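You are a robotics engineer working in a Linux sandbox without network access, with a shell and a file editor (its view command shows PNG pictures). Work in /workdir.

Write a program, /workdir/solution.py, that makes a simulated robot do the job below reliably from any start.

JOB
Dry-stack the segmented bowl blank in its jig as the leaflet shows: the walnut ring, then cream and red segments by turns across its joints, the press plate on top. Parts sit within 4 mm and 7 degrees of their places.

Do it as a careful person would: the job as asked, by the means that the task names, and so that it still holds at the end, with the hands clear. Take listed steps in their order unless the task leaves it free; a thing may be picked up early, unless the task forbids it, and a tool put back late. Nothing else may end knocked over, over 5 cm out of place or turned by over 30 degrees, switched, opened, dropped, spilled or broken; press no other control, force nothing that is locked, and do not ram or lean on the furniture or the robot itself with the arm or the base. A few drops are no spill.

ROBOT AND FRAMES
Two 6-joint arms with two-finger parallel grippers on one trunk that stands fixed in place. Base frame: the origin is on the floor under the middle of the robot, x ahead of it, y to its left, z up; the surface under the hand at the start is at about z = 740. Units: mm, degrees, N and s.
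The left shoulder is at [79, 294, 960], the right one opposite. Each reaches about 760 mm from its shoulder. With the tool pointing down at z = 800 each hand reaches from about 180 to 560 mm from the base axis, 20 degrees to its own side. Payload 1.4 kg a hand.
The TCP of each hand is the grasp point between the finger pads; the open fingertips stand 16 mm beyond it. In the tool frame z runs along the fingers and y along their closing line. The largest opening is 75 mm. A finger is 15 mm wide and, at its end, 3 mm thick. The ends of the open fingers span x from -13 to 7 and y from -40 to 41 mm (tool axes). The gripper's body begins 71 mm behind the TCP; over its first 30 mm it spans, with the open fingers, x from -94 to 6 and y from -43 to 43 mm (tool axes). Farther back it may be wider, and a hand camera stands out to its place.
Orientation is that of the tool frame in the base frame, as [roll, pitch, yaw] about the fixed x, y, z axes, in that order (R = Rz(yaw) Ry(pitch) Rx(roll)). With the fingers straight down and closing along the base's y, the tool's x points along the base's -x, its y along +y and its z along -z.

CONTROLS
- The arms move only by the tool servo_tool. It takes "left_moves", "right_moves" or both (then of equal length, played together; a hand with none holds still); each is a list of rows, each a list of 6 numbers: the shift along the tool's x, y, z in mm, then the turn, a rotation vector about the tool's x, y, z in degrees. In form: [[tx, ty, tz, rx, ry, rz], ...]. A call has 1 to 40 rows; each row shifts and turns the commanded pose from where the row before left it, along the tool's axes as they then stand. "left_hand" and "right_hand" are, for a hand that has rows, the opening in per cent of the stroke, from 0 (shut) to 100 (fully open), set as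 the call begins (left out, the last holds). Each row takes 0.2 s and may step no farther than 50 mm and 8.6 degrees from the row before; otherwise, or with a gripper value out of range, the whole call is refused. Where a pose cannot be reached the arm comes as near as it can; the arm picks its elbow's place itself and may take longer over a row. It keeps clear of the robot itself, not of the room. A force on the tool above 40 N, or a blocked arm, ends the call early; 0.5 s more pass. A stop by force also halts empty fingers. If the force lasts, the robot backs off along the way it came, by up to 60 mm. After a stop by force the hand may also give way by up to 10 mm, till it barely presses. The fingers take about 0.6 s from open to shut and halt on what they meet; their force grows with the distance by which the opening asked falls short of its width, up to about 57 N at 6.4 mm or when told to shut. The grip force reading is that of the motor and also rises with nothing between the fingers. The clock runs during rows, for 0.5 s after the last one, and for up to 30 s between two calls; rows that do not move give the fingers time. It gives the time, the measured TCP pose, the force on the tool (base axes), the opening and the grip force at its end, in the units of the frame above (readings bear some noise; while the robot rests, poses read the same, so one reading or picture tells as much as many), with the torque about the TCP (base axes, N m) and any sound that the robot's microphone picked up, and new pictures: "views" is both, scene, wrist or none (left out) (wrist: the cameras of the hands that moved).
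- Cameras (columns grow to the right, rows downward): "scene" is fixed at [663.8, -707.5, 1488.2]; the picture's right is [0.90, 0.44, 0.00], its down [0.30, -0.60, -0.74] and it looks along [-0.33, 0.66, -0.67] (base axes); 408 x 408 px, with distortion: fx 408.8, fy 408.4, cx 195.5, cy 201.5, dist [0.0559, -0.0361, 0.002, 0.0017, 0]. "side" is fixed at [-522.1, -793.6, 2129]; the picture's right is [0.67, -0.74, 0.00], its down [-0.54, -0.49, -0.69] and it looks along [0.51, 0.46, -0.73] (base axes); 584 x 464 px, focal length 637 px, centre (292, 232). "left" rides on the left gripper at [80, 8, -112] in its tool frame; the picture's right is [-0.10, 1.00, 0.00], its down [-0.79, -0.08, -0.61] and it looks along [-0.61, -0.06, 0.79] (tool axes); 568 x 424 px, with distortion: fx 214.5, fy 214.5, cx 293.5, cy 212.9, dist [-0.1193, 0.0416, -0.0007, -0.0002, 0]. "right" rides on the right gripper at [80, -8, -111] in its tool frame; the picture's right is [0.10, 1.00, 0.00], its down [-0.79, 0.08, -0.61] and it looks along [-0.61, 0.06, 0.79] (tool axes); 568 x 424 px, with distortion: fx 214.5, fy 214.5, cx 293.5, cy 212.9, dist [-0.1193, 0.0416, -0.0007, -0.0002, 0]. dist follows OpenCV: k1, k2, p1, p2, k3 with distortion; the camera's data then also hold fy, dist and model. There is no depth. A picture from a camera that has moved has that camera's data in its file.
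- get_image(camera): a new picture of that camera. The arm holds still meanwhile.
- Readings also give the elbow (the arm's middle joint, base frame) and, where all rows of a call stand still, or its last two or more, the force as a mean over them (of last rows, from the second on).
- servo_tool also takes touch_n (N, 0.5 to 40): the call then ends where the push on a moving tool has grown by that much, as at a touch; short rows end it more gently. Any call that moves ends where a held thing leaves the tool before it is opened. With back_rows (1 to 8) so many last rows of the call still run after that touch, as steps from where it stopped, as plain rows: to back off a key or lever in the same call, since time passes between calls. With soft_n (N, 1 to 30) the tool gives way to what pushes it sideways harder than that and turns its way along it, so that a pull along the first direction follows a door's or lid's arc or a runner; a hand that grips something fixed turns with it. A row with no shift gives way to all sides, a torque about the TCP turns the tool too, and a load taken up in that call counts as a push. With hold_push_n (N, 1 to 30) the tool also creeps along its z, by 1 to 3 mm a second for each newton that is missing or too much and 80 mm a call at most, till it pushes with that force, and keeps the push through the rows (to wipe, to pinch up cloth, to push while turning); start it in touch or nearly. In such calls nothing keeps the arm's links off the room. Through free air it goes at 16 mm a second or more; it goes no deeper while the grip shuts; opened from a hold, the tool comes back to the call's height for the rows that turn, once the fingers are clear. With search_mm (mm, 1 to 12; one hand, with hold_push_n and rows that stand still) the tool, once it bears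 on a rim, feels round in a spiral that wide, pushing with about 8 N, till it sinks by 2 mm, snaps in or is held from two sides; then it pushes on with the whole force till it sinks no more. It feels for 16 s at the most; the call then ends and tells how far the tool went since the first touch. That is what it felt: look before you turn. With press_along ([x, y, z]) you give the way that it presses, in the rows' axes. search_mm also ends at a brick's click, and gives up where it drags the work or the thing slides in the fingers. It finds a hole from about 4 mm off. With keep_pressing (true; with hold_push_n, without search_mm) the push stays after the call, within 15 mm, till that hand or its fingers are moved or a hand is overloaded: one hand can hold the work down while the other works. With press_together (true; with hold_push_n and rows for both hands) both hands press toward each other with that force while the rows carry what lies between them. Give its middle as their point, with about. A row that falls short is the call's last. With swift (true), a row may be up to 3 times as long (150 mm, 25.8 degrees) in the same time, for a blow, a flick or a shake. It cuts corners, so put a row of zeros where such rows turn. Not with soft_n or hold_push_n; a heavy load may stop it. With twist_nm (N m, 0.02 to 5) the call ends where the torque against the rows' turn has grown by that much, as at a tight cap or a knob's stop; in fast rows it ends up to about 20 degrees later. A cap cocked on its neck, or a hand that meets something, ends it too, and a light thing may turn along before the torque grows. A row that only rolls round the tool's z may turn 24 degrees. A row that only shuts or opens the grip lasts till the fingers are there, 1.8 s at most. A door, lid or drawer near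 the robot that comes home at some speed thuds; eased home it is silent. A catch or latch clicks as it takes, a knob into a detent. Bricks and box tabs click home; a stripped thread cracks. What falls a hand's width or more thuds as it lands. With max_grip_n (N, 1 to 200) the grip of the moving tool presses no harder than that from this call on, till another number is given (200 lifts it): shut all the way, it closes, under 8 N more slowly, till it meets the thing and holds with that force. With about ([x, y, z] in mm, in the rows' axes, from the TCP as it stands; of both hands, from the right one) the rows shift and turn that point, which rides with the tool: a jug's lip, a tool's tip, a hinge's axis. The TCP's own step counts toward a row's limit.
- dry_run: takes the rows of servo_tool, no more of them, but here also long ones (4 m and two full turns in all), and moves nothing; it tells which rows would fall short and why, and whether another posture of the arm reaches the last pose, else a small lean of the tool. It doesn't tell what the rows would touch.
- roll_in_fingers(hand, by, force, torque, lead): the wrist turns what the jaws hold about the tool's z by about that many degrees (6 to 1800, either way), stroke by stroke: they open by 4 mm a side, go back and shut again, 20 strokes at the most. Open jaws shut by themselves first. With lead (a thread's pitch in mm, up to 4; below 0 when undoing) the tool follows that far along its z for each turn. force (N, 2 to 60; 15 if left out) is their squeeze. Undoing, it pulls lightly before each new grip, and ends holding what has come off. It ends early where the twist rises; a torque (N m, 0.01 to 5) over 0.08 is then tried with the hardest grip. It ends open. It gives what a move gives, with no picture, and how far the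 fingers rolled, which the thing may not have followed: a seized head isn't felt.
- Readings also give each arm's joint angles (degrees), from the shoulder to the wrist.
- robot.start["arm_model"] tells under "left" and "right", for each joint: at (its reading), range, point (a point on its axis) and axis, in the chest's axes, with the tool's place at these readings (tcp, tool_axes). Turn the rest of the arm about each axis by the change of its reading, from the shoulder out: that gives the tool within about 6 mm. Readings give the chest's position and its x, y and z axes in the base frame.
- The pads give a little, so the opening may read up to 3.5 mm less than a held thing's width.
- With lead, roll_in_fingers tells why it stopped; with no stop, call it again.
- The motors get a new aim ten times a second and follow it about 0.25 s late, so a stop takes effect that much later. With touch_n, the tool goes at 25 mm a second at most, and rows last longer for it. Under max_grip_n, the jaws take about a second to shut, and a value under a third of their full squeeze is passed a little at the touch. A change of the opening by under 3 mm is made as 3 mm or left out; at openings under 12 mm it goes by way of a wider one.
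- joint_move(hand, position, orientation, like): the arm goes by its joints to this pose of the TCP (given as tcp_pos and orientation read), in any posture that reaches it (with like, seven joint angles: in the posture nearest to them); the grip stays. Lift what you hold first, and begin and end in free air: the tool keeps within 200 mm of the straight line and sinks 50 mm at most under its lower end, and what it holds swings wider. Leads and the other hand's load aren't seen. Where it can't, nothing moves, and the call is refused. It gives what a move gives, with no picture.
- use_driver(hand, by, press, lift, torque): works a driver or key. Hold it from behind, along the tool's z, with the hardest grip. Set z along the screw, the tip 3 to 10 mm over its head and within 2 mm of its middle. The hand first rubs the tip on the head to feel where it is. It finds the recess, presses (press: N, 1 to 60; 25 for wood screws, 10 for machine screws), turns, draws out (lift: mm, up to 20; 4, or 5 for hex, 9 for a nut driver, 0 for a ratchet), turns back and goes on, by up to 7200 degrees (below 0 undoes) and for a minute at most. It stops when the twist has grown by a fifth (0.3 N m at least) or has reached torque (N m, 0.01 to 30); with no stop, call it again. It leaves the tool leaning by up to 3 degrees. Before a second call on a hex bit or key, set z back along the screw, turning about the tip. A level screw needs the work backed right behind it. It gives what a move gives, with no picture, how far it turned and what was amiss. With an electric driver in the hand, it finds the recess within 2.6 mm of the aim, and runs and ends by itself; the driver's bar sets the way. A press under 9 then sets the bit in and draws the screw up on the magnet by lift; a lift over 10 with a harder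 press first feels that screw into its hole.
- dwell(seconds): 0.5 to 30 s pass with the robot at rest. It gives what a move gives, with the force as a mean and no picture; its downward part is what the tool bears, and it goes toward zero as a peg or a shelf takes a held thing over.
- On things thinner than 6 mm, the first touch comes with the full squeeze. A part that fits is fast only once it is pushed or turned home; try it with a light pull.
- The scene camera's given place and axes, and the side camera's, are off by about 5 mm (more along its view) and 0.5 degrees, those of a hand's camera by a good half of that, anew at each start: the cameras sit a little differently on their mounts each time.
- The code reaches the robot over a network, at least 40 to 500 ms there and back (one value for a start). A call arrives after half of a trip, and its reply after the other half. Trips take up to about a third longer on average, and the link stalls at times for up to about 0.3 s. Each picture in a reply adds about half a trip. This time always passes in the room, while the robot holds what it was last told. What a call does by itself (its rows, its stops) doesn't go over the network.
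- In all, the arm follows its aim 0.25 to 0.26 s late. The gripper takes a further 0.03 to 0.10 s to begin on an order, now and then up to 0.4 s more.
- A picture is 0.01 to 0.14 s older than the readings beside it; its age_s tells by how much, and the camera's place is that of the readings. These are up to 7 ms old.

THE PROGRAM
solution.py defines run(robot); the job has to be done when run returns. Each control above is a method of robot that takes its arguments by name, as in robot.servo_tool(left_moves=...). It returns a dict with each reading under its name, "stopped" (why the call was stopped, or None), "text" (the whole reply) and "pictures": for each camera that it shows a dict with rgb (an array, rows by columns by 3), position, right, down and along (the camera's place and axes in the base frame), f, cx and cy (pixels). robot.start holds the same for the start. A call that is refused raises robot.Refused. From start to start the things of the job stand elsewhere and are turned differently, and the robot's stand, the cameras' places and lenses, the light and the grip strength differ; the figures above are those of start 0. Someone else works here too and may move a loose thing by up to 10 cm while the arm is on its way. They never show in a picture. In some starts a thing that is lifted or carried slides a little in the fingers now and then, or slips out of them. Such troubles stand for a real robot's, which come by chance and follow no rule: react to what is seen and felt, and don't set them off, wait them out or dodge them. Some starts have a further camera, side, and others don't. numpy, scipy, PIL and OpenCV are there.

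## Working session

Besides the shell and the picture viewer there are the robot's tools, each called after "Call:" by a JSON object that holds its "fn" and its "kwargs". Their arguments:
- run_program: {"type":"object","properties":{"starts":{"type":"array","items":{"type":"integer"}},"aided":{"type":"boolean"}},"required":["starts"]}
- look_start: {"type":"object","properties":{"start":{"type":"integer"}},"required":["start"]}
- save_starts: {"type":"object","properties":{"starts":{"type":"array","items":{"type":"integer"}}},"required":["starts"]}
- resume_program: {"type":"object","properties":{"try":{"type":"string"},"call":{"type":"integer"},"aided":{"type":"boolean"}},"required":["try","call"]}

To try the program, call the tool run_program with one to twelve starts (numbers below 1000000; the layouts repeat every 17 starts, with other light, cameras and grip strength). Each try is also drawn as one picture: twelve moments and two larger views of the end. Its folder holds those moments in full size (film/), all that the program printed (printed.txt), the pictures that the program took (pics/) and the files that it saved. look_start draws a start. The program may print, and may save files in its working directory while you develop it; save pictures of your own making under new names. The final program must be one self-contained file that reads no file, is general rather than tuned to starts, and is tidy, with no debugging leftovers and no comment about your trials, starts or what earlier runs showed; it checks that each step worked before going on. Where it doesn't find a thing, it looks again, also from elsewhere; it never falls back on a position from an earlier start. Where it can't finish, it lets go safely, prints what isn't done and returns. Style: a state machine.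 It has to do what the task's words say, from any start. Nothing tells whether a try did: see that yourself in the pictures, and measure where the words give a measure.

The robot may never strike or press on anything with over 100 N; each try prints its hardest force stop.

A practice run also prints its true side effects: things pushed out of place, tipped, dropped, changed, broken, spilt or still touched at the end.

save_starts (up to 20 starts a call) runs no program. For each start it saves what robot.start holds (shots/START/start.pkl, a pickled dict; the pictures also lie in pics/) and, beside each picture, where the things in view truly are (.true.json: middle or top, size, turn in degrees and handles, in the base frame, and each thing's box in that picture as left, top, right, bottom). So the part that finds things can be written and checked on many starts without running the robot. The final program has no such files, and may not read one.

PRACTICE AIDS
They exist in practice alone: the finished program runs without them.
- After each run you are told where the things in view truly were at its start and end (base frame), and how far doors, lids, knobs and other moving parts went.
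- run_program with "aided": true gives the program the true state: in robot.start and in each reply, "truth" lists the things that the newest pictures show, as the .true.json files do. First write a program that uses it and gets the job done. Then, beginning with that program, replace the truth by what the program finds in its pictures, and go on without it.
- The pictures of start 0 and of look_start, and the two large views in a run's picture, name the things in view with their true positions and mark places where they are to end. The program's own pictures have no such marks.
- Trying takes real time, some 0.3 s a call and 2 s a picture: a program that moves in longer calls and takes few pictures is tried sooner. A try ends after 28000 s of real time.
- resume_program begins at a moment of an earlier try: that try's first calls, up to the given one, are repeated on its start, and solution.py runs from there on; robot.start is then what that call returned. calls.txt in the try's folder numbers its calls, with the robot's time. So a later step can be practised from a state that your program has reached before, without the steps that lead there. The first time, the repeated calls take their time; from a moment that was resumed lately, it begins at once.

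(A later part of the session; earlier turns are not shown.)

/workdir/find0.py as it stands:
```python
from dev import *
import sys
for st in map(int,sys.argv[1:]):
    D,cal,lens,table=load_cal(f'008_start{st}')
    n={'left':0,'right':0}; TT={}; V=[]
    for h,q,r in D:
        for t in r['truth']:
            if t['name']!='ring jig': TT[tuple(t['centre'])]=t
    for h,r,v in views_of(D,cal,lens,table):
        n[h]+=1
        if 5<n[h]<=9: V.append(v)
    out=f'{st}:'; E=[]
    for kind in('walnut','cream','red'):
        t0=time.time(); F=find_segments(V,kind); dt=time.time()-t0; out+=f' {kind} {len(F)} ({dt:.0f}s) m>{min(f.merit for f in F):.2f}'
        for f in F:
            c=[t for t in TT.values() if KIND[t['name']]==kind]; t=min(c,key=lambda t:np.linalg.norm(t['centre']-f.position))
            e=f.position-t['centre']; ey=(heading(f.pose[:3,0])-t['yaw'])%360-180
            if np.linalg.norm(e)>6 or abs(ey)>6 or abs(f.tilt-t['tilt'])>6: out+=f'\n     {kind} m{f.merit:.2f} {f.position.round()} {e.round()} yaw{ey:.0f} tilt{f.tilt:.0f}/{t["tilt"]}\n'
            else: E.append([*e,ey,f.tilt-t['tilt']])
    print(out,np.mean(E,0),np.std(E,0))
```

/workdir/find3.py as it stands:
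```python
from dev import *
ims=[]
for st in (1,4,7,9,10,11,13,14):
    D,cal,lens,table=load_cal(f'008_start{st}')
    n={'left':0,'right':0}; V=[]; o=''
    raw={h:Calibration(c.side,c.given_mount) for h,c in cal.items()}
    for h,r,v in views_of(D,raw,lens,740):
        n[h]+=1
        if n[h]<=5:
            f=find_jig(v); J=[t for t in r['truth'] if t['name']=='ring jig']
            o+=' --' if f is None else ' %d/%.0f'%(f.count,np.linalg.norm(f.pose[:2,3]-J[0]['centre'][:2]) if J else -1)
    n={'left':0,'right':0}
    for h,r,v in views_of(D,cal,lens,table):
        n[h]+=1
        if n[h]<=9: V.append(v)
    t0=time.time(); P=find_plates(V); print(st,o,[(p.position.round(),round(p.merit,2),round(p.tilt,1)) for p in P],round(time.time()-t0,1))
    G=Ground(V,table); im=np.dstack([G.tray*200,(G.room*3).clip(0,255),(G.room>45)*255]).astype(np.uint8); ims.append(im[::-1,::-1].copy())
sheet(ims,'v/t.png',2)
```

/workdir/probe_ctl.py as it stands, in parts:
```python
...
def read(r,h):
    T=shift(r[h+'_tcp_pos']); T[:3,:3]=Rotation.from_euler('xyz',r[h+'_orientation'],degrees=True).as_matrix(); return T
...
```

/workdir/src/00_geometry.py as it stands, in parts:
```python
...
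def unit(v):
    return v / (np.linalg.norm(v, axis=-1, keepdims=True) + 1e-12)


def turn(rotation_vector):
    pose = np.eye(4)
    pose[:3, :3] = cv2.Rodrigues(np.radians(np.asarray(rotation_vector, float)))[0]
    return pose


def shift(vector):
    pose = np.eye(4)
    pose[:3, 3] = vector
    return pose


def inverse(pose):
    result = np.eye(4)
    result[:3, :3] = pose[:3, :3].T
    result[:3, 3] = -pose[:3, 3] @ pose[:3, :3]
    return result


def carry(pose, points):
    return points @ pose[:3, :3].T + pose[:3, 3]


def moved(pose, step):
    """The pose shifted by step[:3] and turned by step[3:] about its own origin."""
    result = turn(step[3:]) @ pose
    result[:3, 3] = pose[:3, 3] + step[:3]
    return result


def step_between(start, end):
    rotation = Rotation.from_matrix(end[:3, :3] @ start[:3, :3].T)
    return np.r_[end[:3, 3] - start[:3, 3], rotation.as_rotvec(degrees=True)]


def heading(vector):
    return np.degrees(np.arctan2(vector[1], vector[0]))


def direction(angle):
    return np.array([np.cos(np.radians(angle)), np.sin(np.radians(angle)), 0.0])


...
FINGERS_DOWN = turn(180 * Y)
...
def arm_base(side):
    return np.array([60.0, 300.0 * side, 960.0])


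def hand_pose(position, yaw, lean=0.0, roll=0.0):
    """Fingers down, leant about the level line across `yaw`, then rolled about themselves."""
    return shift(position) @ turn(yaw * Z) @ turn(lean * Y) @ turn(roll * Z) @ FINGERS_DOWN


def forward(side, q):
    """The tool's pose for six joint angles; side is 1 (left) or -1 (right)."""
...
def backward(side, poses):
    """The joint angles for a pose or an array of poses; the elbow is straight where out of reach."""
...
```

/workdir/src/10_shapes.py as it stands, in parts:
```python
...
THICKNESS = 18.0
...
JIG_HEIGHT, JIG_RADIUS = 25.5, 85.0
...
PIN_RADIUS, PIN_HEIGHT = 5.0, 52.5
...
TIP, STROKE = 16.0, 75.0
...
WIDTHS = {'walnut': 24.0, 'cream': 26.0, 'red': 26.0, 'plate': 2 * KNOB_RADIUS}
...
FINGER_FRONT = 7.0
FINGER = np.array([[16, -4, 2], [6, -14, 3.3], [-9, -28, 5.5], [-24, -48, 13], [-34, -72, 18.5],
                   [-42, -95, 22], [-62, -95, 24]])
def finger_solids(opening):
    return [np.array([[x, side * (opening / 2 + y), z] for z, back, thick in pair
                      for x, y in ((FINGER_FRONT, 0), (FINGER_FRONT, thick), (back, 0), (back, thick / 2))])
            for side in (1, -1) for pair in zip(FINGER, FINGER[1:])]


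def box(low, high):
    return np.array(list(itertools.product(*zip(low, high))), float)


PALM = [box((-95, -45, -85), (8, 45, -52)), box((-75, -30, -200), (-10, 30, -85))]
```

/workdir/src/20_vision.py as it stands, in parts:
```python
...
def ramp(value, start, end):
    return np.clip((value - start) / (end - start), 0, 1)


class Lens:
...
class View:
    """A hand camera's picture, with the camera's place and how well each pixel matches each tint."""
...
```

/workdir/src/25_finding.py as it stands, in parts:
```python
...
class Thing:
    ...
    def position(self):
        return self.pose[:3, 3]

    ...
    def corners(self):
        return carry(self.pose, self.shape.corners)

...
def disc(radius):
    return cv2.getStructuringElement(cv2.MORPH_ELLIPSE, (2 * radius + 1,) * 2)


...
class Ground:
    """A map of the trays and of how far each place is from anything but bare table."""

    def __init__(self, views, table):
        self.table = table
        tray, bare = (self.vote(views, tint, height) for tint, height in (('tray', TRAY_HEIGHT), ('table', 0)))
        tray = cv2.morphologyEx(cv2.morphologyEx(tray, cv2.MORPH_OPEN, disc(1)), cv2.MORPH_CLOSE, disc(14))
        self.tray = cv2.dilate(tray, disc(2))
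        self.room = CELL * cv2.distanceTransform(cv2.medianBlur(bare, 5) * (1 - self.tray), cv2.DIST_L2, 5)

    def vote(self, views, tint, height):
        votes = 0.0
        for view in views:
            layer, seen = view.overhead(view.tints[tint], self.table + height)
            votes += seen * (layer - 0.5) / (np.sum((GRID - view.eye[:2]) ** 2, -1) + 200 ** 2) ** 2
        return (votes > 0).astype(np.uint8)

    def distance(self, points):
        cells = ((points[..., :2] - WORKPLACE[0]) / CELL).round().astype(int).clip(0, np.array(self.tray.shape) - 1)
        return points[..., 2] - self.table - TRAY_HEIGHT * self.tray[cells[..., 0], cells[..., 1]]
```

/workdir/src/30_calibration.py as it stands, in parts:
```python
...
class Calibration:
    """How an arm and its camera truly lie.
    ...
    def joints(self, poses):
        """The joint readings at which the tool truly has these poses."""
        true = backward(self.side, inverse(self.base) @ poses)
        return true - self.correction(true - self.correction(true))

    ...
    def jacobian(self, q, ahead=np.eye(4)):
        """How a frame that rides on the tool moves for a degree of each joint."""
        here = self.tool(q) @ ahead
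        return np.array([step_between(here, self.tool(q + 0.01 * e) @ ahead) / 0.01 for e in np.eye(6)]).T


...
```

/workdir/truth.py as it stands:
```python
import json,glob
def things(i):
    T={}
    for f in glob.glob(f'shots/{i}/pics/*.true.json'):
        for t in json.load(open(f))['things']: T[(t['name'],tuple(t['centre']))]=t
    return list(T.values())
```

```bash
cd /workdir
cat > src/40_arm.py <<'E'


# -------------------------------------------------------------------- arms

class Mishap(Exception):
    """A step did not go as planned."""


SAFE_HEIGHT = JIG_HEIGHT + PIN_HEIGHT + 11
LOWEST_JOINTS = np.array([-145.0, -85, 15, -87, 4, -117])
HIGHEST_JOINTS = np.array([170.0, 115, 172, 87, 176, 117])
HAND_CORNERS = np.vstack(finger_solids(45) + PALM + [CAMERA])
NOTHING = np.zeros((0, 3))


class Arm:
    """One arm, steered joint by joint against its friction. Its poses are calibrated ones."""

    SAG = np.array([0, 0.16, 0.2, 0, 0, 0])
    FRICTION = np.array([0.38, 0.35, 0.75, 0.7, 0.75, 0.64])
    BREAKAWAY = np.array([0.6, 0.8, 0.8, 0.7, 0.95, 0.8])
    SHOULDER_DRAG = np.array([0, 0.0024, 0, 0, 0, 0])  # added to both for each mm of reach
    NUDGE_GAIN = np.array([0.3, 0.43, 0.4, 0.39, 0.4, 0.34])
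    NUDGE_SCATTER = np.array([0.16, 0.2, 0.25, 0.1, 0.07, 0.07])

    def __init__(self, robot, name):
        self.robot, self.name = robot, name
        self.side = 1 if name == 'left' else -1
        self.table = NOMINAL_TABLE
        self.take(robot.start)
        self.aim = self.q
        self.stickiness = np.zeros((6, 2))
        picture = robot.start['pictures'][name]
        self.lens = Lens(picture)
        camera = shift(picture['position'])
        camera[:3, :3] = Rotation.from_matrix(np.array([picture[k] for k in ('right', 'down', 'along')]).T).as_matrix()
        self.calibration = Calibration(self.side, inverse(forward(self.side, self.q)) @ camera)

    def take(self, reply):
        pose = shift(reply[self.name + '_tcp_pos'])
        pose[:3, :3] = Rotation.from_euler('xyz', reply[self.name + '_orientation'], degrees=True).as_matrix()
        self.q = backward(self.side, pose)
        self.opening = reply[self.name + '_gripper_width']

    @property
    def pose(self):
        return self.calibration.tool(self.q)

    @property
    def drag(self):
        return self.SHOULDER_DRAG * np.hypot(*(self.pose[:3, 3] - arm_base(self.side))[:2])

    def look(self):
        picture = self.robot.get_image(camera=self.name)['pictures'][self.name]
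        return View(picture['rgb'], self.lens, self.pose, self.calibration.mount, self.opening, self.table)

    def anchor(self):
        """Sets the commanded pose to where the arm is, so that it is known again."""
        self.aim = self.q
        pose = forward(self.side, self.q)
        try:
            self.take(self.robot.joint_move(
                hand=self.name, position=pose[:3, 3].tolist(), like=np.insert(self.q, 2, 0).tolist(),
                orientation=Rotation.from_matrix(pose[:3, :3]).as_euler('xyz', degrees=True).tolist()))
        except self.robot.Refused:
            pass

    def send(self, rows, **options):
        reply = self.robot.servo_tool(**{self.name + '_moves': rows}, **options)
        self.take(reply)
        if reply['stopped']:
            self.anchor()
            raise Mishap(f"the {self.name} arm was stopped: {reply['stopped']}")

    def play(self, path):
        """Commands these joint angles one after the other."""
        rows = []
        for goal in np.clip(path - self.SAG, LOWEST_JOINTS, HIGHEST_JOINTS):
            step = step_between(forward(self.side, self.aim), forward(self.side, goal))
            count = int(max(np.linalg.norm(step[:3]) / 42, np.linalg.norm(step[3:]) / 8)) + 1
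            for q in np.linspace(self.aim, goal, count + 1)[1:]:
                row = inverse(forward(self.side, self.aim)) @ forward(self.side, q)
                rows.append(step_between(np.eye(4), row).tolist())
                self.aim = q
        for first in range(0, len(rows), 40):
            self.send(rows[first:first + 40])
        if np.abs(self.q - self.aim).max() > 6:
            self.anchor()
            raise Mishap(f'the {self.name} arm did not get where it was sent')

    def follow(self, poses):
        """Goes through the poses, each joint's aim leading it by as much as friction holds it back."""
        path = np.vstack([self.q, self.calibration.joints(np.array(poses))])
        lead = (self.FRICTION + self.drag) * np.clip(np.diff(path, axis=0) * len(poses) / 0.3, -1, 1)
        ahead = path[1:] + lead
        self.play(np.vstack([ahead, ahead[-1], ahead[-1], path[-1]]))

    def glide(self, goal, pace=12.0):
        """Goes straight to the goal, by `pace` mm a row."""
        step = step_between(self.pose, goal)
        count = int(max(np.linalg.norm(step[:3]) / pace, np.linalg.norm(step[3:]) / 4)) + 1
        self.follow([moved(self.pose, step * k / count) for k in range(1, count + 1)])

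    def settle(self, goal, level=0.7, height=1.2):
        """Nudges the joints till the hand is within these tolerances; returns the step that is left."""
        weights = 1 / np.array([level, level, height, 1.0, 1.0, 1.5])
        for _ in range(7):
            miss = step_between(self.pose, goal)
            if np.hypot(*miss[:2]) < level and abs(miss[2]) < height and np.linalg.norm(miss[3:]) < 2:
                break
            self.nudge(self.best_nudge(self.calibration.jacobian(self.q) * weights[:, None], miss * weights))
        return step_between(self.pose, goal)

    def best_nudge(self, jacobian, miss):
        """The joint change that is expected to leave the least miss; each joint that moves adds scatter."""
        choices = []
        for used in itertools.product((0, 1), repeat=6):
            columns = jacobian * used
            change = np.linalg.lstsq(columns, miss, rcond=None)[0] * used
            scatter = np.sum(columns ** 2 * (self.NUDGE_SCATTER ** 2 + (0.15 * change) ** 2))
            choices.append((np.sum((columns @ change - miss) ** 2) + scatter, change))
        return min(choices[1:], key=lambda choice: choice[0])[1].clip(-1.2, 1.2)

    def nudge(self, change):
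        """A short pull beyond friction moves a joint by less than a steady one can."""
        start, sign = self.q, np.sign(change)
        way = (np.arange(6), (change > 0).astype(int))
        pull = sign * (self.BREAKAWAY + self.drag + self.stickiness[way]) + change / self.NUDGE_GAIN
        self.play(np.array([start + pull, start + change]))
        gained = self.q - start
        lacking = np.where(np.abs(gained) < 0.06, 0.15 * sign ** 2, 0.3 * sign * (change - gained) / self.NUDGE_GAIN)
        self.stickiness[way] = np.clip(self.stickiness[way] + lacking.clip(-0.2, 0.2), -0.4, 0.6)

    def lifted(self, poses, load=NOTHING):
        """The poses raised, if need be, till the hand and its load clear everything on the table."""
        lowest = (poses[..., 2, :3] @ np.vstack([HAND_CORNERS, load]).T).min(-1) + poses[..., 2, 3]
        poses = poses.copy()
        poses[..., 2, 3] += np.maximum(self.table + SAFE_HEIGHT - lowest, 0)
        return poses

    def travel(self, goal, load=NOTHING):
        """Goes to the goal, or to above it, at a safe height."""
        if self.lifted(self.pose, load)[2, 3] > self.pose[2, 3] + 6:
            self.glide(self.lifted(self.pose, load))
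        start, goal = self.pose, self.lifted(goal, load)
        end = self.calibration.joints(goal)
        ends = np.array([start[:3, 3], goal[:3, 3]]) - arm_base(self.side)
        nearest = min(240, *np.hypot(ends[:, 0], ends[:, 1]))
        count = int(max(np.linalg.norm(ends[1] - ends[0]) / 22, np.abs(end - self.q).max() / 5.5)) + 2
        poses = []
        for share in np.sin(np.linspace(0, np.pi / 2, count + 1)[1:]) ** 2:
            pose = self.calibration.tool(self.q + share * (end - self.q))
            place = ends[0] + share * (ends[1] - ends[0])
            place[:2] *= max(1, nearest / np.hypot(*place[:2]))
            pose[:3, 3] = arm_base(self.side) + place
            poses.append(self.lifted(pose, load))
        self.follow(poses)

    def spread_fingers(self, width, rows=3):
        self.send([[0.0] * 6] * rows, **{self.name + '_hand': min(100.0, 100 * width / STROKE)}, max_grip_n=40)

    def strain(self, poses, least_bend=28.0):
        """How near the joints' ends these poses take the arm; infinite where it can't have them."""
        q = self.calibration.joints(poses)
        room = np.minimum(q - LOWEST_JOINTS, HIGHEST_JOINTS - q) - 4
        room[..., 2] = np.minimum(room[..., 2], q[..., 2] - least_bend)
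        return np.where(room.min(-1) > 0, np.sum(ramp(room, np.array([8, 8, 25, 8, 8, 8]), 0) ** 2, -1), np.inf)

    def vantage(self, point, height, roll=0.0, lean=0.0):
        """A pose at that height over the point, or as near to it as the arm reaches."""
        offset = point - arm_base(self.side)
        yaw, reach = heading(offset), np.hypot(*offset[:2])
        level = arm_base(self.side) * [1, 1, 0] + (self.table + height) * Z
        radii = sorted(np.arange(200, 600, 10), key=lambda radius: abs(radius - reach))
        poses = np.array([hand_pose(level + radius * direction(yaw), yaw, lean, roll) for radius in radii])
        return poses[np.isfinite(self.strain(poses, 40)).argmax()]

    def park(self):
        place = arm_base(self.side) + 250 * direction(25 * self.side) + 20 * Z
        if np.linalg.norm(self.pose[:3, 3] - place) > 30:
            self.travel(hand_pose(place, 25 * self.side))
E
cat > src/50_planning.py <<'E'


# ---------------------------------------------------------------- planning

FINGER_ROOM = 7.0
LOWER_RADIUS, UPPER_RADIUS = 45.9, 53.2
BEAM_FRONT, BEAM_TOP = 112.0, 905.0


def ring_places(radius, height, angles):
    return [turn((angle - 90) * Z) @ shift([0, radius, height + THICKNESS / 2]) for angle in angles]


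# The leaflet's steps, each with its places in the jig's frame.
STEPS = {'walnut': ring_places(LOWER_RADIUS, 0, np.arange(0, 360, 45)),
         'cream': ring_places(UPPER_RADIUS, THICKNESS, np.arange(22.5, 360, 90)),
         'red': ring_places(UPPER_RADIUS, THICKNESS, np.arange(67.5, 360, 90)),
         'plate': [shift(2 * THICKNESS * Z)]}


def finger_sections(heights, spacing):
    """Points of a finger's gripping face, as x, z and the finger's thickness there."""
    points = []
    for z in heights:
        back, thick = (np.interp(-z, -FINGER[:, 0], FINGER[:, k]) for k in (1, 2))
        for share in np.linspace(0, 1, int((FINGER_FRONT - back) / spacing) + 2):
            points.append([back + share * (FINGER_FRONT - back), z, thick * (1 + share) / 2])
    return np.array(points)


FINGERTIP = finger_sections(np.arange(TIP, -10, -1), 1.0) @ [[1, 0, 0], [0, 0, 1], [0, 0, 0]]
FINGER_POINTS = np.vstack([finger_sections(np.arange(TIP, -6, -3.5), 7), finger_sections(np.arange(-10, -60, -8), 12)])
BODY_POINTS = np.vstack([CAMERA, *PALM, list(itertools.product(np.linspace(-95, 8, 9), np.linspace(-45, 45, 8), [-52]))])


def hand_points(width):
    """Points of the hand's surface, with the fingers both shut on this width and open."""
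    x, z, thick = FINGER_POINTS.T
    return np.vstack([BODY_POINTS, *(np.c_[x, side * y, z] for side in (1, -1)
                                     for y in (width / 2 + 0 * x, width / 2 + FINGER_ROOM + thick))])


def upright(part):
    return part.kind != 'plate' and part.tilt > 55


def upright_frame(part):
    """For a segment that stands on a narrow face: its y is across the broad faces and its z is up."""
    up = unit(part.pose[2, :3] * [1, 1, 0])
    frame = np.eye(4)
    frame[:3, :3] = np.array([np.cross(Z, up), Z, up]).T
    return frame


class Grips:
    """Ways to hold a part: poses of the tool in the part's frame, and how awkward each is."""

    def __init__(self, tools, costs, width):
        self.tools, self.costs, self.width = np.array(tools), np.array(costs), width

    @classmethod
    def of(cls, part):
        frame, width = (upright_frame(part), THICKNESS) if upright(part) else (np.eye(4), WIDTHS[part.kind])
        top = (part.shape.corners @ frame[:3, 2]).max()
        depths, slides = {14.5: 0.0, 10.8: 0.7, 7.5: 2.5}, (0, -4, 4)
        if part.kind == 'plate':
            depths, slides = {20.0: 0.0}, (0,)
        tools, costs = [], []
        for side, lean, depth, slide in itertools.product((0, 180), range(-30, 41, 10), depths, slides):
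            tool = turn(side * Z) @ turn(-lean * Y) @ FINGERS_DOWN
            x, _, z = carry(tool, FINGERTIP).T
            touching = x[z < z.min() + min(depth, 12)]
            tools.append(frame @ shift([slide - (touching.min() + touching.max()) / 2, 0, top - depth - z.min()]) @ tool)
            costs.append((lean / 18) ** 2 + depths[depth] + abs(slide) / 10)
        return cls(tools, costs, width)


class Site:
    """What is known of the table: the jig, the parts and the ground."""

    def __init__(self, arms):
        self.arms = arms
        self.jig = self.ground = None
        self.parts = []

    def others(self, part):
        return [thing for thing in [self.jig, *self.parts] if thing is not part]

    def on_jig(self, part):
        return self.jig.gap(part.position) < JIG_RADIUS + 15 and part.corners[:, 2].max() > self.jig.position[2] + 8

    def load(self):
        """What lies on the jig, in the jig's frame."""
        return [Thing(part.kind, inverse(self.jig.pose) @ part.pose) for part in self.parts if self.on_jig(part)]

    def move_jig(self, pose):
        for part in [part for part in self.parts if self.on_jig(part)]:
            part.pose = pose @ inverse(self.jig.pose) @ part.pose
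        self.jig = Thing('jig', pose)

    def sits(self, part, place):
        miss = step_between(place, inverse(self.jig.pose) @ part.pose)
        turned = miss[3:5] if part.kind == 'plate' else miss[3:]
        return np.hypot(*miss[:2]) < 2.8 and abs(miss[2]) < 3.5 and np.linalg.norm(turned) < 5

    def progress(self):
        """The parts that sit in their places on sound footing, and the empty places of each step."""
        seated, empty, gaps = [], {}, []
        for kind, places in STEPS.items():
            empty[kind] = []
            for place in places:
                part = next((part for part in self.parts if part.kind == kind and self.sits(part, place)), None)
                reach = 70 if kind == 'plate' else 30
                if part and not any(gap[2] < place[2, 3] - 5 and np.hypot(*(gap - place[:3, 3])[:2]) < reach
                                    for gap in gaps):
                    seated.append(part)
                else:
                    empty[kind].append(place)
                    gaps.append(place[:3, 3])
        return seated, {kind: places for kind, places in empty.items() if places}

    def clearance(self, tools, width, obstacles):
        points = np.einsum('gij,pj->gpi', tools[:, :3, :3], hand_points(width)) + tools[:, None, :3, 3]
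        room = np.minimum(self.ground.distance(points), np.maximum(points[..., 0] - BEAM_FRONT, points[..., 2] - BEAM_TOP))
        for thing in obstacles:
            low, high = thing.corners.min(0) - 6, thing.corners.max(0) + 6
            near = np.all((points > low) & (points < high), -1)
            if near.any():
                room[near] = np.minimum(room[near], thing.distance(points[near]))
        return room.min(1)

    def effort(self, pose, grips, obstacles, least_room=0.8):
        """For each arm and grip, how hard it is to hold the part at this pose; infinite where it can't be."""
        tools = pose @ grips.tools
        raised = shift(max(self.ground.table + SAFE_HEIGHT + 9 - pose[2, 3], 0) * Z) @ tools
        effort = np.array([arm.strain(tools) + 0.3 * arm.strain(raised, 18) for arm in self.arms])
        reached = np.isfinite(effort).any(0)
        if reached.any():
            near = [thing for thing in obstacles if thing.gap(pose[:3, 3]) < 150 + thing.shape.radius]
            room = self.clearance(tools[reached], grips.width, near)
            effort[:, reached] += np.where(room > least_room, 2 * ramp(room, 4, 0) ** 2, np.inf)
        return effort

    def free_spots(self, part, count=10):
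        """Level places with room for the part and the fingers, nearest to its way to the jig first."""
        need = 8 + part.shape.radius
        free = self.ground.room > need
        for thing in self.others(part):
            free &= np.linalg.norm(GRID - thing.position[:2], axis=-1) > need + 4 + min(thing.shape.radius, JIG_RADIUS)
        places = GRID[free & (GRID[..., 0] > 215)]
        reach = np.max([np.linalg.norm(places - arm_base(arm.side)[:2], axis=1) for arm in self.arms], axis=0)
        detour = sum(np.linalg.norm(places - thing.position[:2], axis=1) for thing in (part, self.jig))
        spots = []
        for place in places[np.argsort(detour + 3 * np.maximum(reach, 440))]:
            if all(np.hypot(*(place - spot[:2])) > 40 for spot in spots):
                spots.append(np.r_[place, -self.ground.distance(np.r_[place, 0])])
                if len(spots) == count:
                    break
        return spots


class Move:
    """A part, how it is to be held, and where it is to go: a place in the jig or a pose on the table."""

    def __init__(self, cost, part, arm, grip, width, goal):
        self.cost, self.part, self.arm, self.grip, self.width, self.goal = cost, part, arm, grip, width, goal
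        self.place = None


def lies(part, pose):
    """The poses that count as this one: the plate may be turned in any way."""
    return [pose @ turn(yaw * Z) for yaw in (range(0, 180, 20) if part.kind == 'plate' else [0])]


def set_down_poses(part, spot):
    """Poses in which to let go of the part there; an upright one is tilted so far that it falls flat."""
    turns = [turn(tilt * X) @ inverse(upright_frame(part)) for tilt in (55, -55)] if upright(part) else [np.eye(4)]
    rise = [(3 if upright(part) else 0) - carry(pose, part.shape.corners)[:, 2].min() for pose in turns]
    return [shift(spot + up * Z) @ turn(yaw * Z) @ pose for pose, up in zip(turns, rise) for yaw in range(0, 360, 30)]
E
python - <<'E'
s=open('/workdir/src/10_shapes.py').read()
s+="CAMERA = box((74, -22, -138), (102, 22, -106))\n"
open('/workdir/src/10_shapes.py','w').write(s)
s=open('/workdir/src/25_finding.py').read()
s=s.replace("""        self.room = CELL * cv2.distanceTransform(cv2.medianBlur(bare, 5) * (1 - self.tray), cv2.DIST_L2, 5)
""","""        levels = (cv2.medianBlur(bare, 5) * (1 - self.tray), cv2.erode(tray, disc(1)))
        self.room = CELL * np.max([cv2.distanceTransform(level, cv2.DIST_L2, 5) for level in levels], axis=0)
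""").replace("A map of the trays and of how far each place is from anything but bare table.","A map of the trays, and of how much level room there is at each place on them or on the table.")
open('/workdir/src/25_finding.py','w').write(s)
E
cat > plan0.py <<'E'
from dev import *
from truth import things
class R: 
    start=pickle.load(open('shots/0/start.pkl','rb'))
arms=[Arm(R,'left'),Arm(R,'right')]
class Gr:
    table=740
    def distance(s,p): return p[...,2]-740
def worst(xy,yaw):
    S=Site(arms); S.ground=Gr(); S.jig=Thing('jig',shift([*xy,765.5])@turn(yaw*Z)); out=[]
    for ring in (['walnut'],['cream','red']):
        new=[Thing(k,S.jig.pose@p) for k in ring for p in STEPS[k]]; S.parts+=new
        for p in new:
            g=GR[p.kind]; e=S.effort(p.pose,g,S.others(p))+g.costs; out.append(e.min(1))
    return np.array(out)
GR={k:Grips.of(Thing(k,np.eye(4))) for k in STEPS}
if __name__=='__main__':
  for i in range(17):
    J=[t for t in things(i) if t['name']=='ring jig'][0]; t0=time.time(); o=worst(J['centre'][:2],J['yaw'])
    print(i,J['centre'][:2],'low',o[:8].min(1).round(1),'up',o[8:].min(1).round(1),'right',np.isfinite(o[8:,1]).sum(),'left',np.isfinite(o[:8,0]).sum(),round(time.time()-t0,1))
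E
python plan0.py
```

```text
0 [455.0, 64.0] low [1.2 1.4 1.1 1.1 1.1 1.1 1.1 1.4] up [0.2 0.1 0.1 0.3 0.3 0.1 0.1 0.1] right 7 left 8 0.4
1 [401.0, 99.0] low [1.1 1.1 1.1 1.1 1.1 1.1 1.1 1.1] up [0.1 0.1 0.1 0.1 0.1 0.1 0.1 0.1] right 7 left 8 0.4
2 [387.0, 141.0] low [1.1 1.1 1.1 1.1 1.1 1.1 1.1 1.1] up [0.1 0.1 0.1 0.1 0.1 0.1 0.1 0.1] right 6 left 8 0.4
3 [342.0, 136.0] low [1.1 1.1 1.1 1.1 1.1 1.1 1.1 1.1] up [0.1 0.1 0.1 0.1 0.1 0.1 0.1 0.1] right 7 left 8 0.5
4 [398.0, 107.0] low [1.1 1.1 1.1 1.1 1.1 1.1 1.1 1.1] up [0.1 0.1 0.1 0.1 0.1 0.1 0.1 0.1] right 6 left 8 0.4
5 [430.0, 122.0] low [1.1 1.1 1.1 1.1 1.1 1.1 1.1 1.1] up [0.1 0.1 0.1 0.1 0.1 0.1 0.1 0.1] right 6 left 8 0.4
6 [347.0, 110.0] low [1.1 1.1 1.1 1.1 1.1 1.1 1.1 1.1] up [0.1 0.1 0.1 0.1 0.1 0.1 0.1 0.1] right 7 left 8 0.5
7 [456.0, 138.0] low [1.1 1.1 1.1 1.1 1.1 1.1 1.1 1.1] up [0.1 0.1 0.1 0.1 0.1 0.1 0.1 0.1] right 6 left 8 0.4
8 [430.0, 122.0] low [1.1 1.1 1.1 1.1 1.1 1.1 1.1 1.1] up [0.1 0.1 0.1 0.1 0.1 0.1 0.1 0.1] right 6 left 8 0.4
9 [316.0, 142.0] low [1.1 1.1 1.1 1.1 1.1 1.1 1.1 1.1] up [0.1 0.1 0.1 0.1 0.1 0.1 0.1 0.1] right 7 left 8 0.5
10 [452.0, 3.0] low [1.1 1.1 1.1 1.1 1.4 1.6 2.3 1.4] up [0.1 0.1 0.3 0.4 0.1 0.1 1.3 0.2] right 7 left 7 0.4
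11 [408.0, 129.0] low [1.1 1.1 1.1 1.1 1.1 1.1 1.1 1.1] up [0.1 0.1 0.1 0.1 0.1 0.1 0.1 0.1] right 6 left 8 0.5
12 [315.0, 97.0] low [1.1 1.1 1.1 1.1 1.1 1.1 1.1 1.1] up [0.1 0.1 0.1 0.1 0.1 0.1 0.1 0.1] right 7 left 8 0.6
13 [504.0, 32.0] low [2.3 3.9 3.9 2.3 1.4 1.1 1.4 1.2] up [1.4 1.3 0.1 0.1 5.  0.3 0.1 0.7] right 7 left 7 0.3
14 [450.0, 73.0] low [1.4 1.1 1.4 1.1 1.1 1.1 1.1 1.1] up [0.1 0.3 0.1 0.1 0.2 0.1 0.1 0.3] right 7 left 8 0.4
15 [332.0, 98.0] low [1.1 1.1 1.1 1.1 1.1 1.1 1.1 1.1] up [0.1 0.1 0.1 0.1 0.1 0.1 0.1 0.1] right 7 left 8 0.5
16 [480.0, 22.0] low [1.4 2.3 3.9 1.6 1.4 1.1 1.1 1.1] up [0.8 1.3 0.1 0.1 2.7 0.3 0.1 0.2] right 7 left 7 0.3
```

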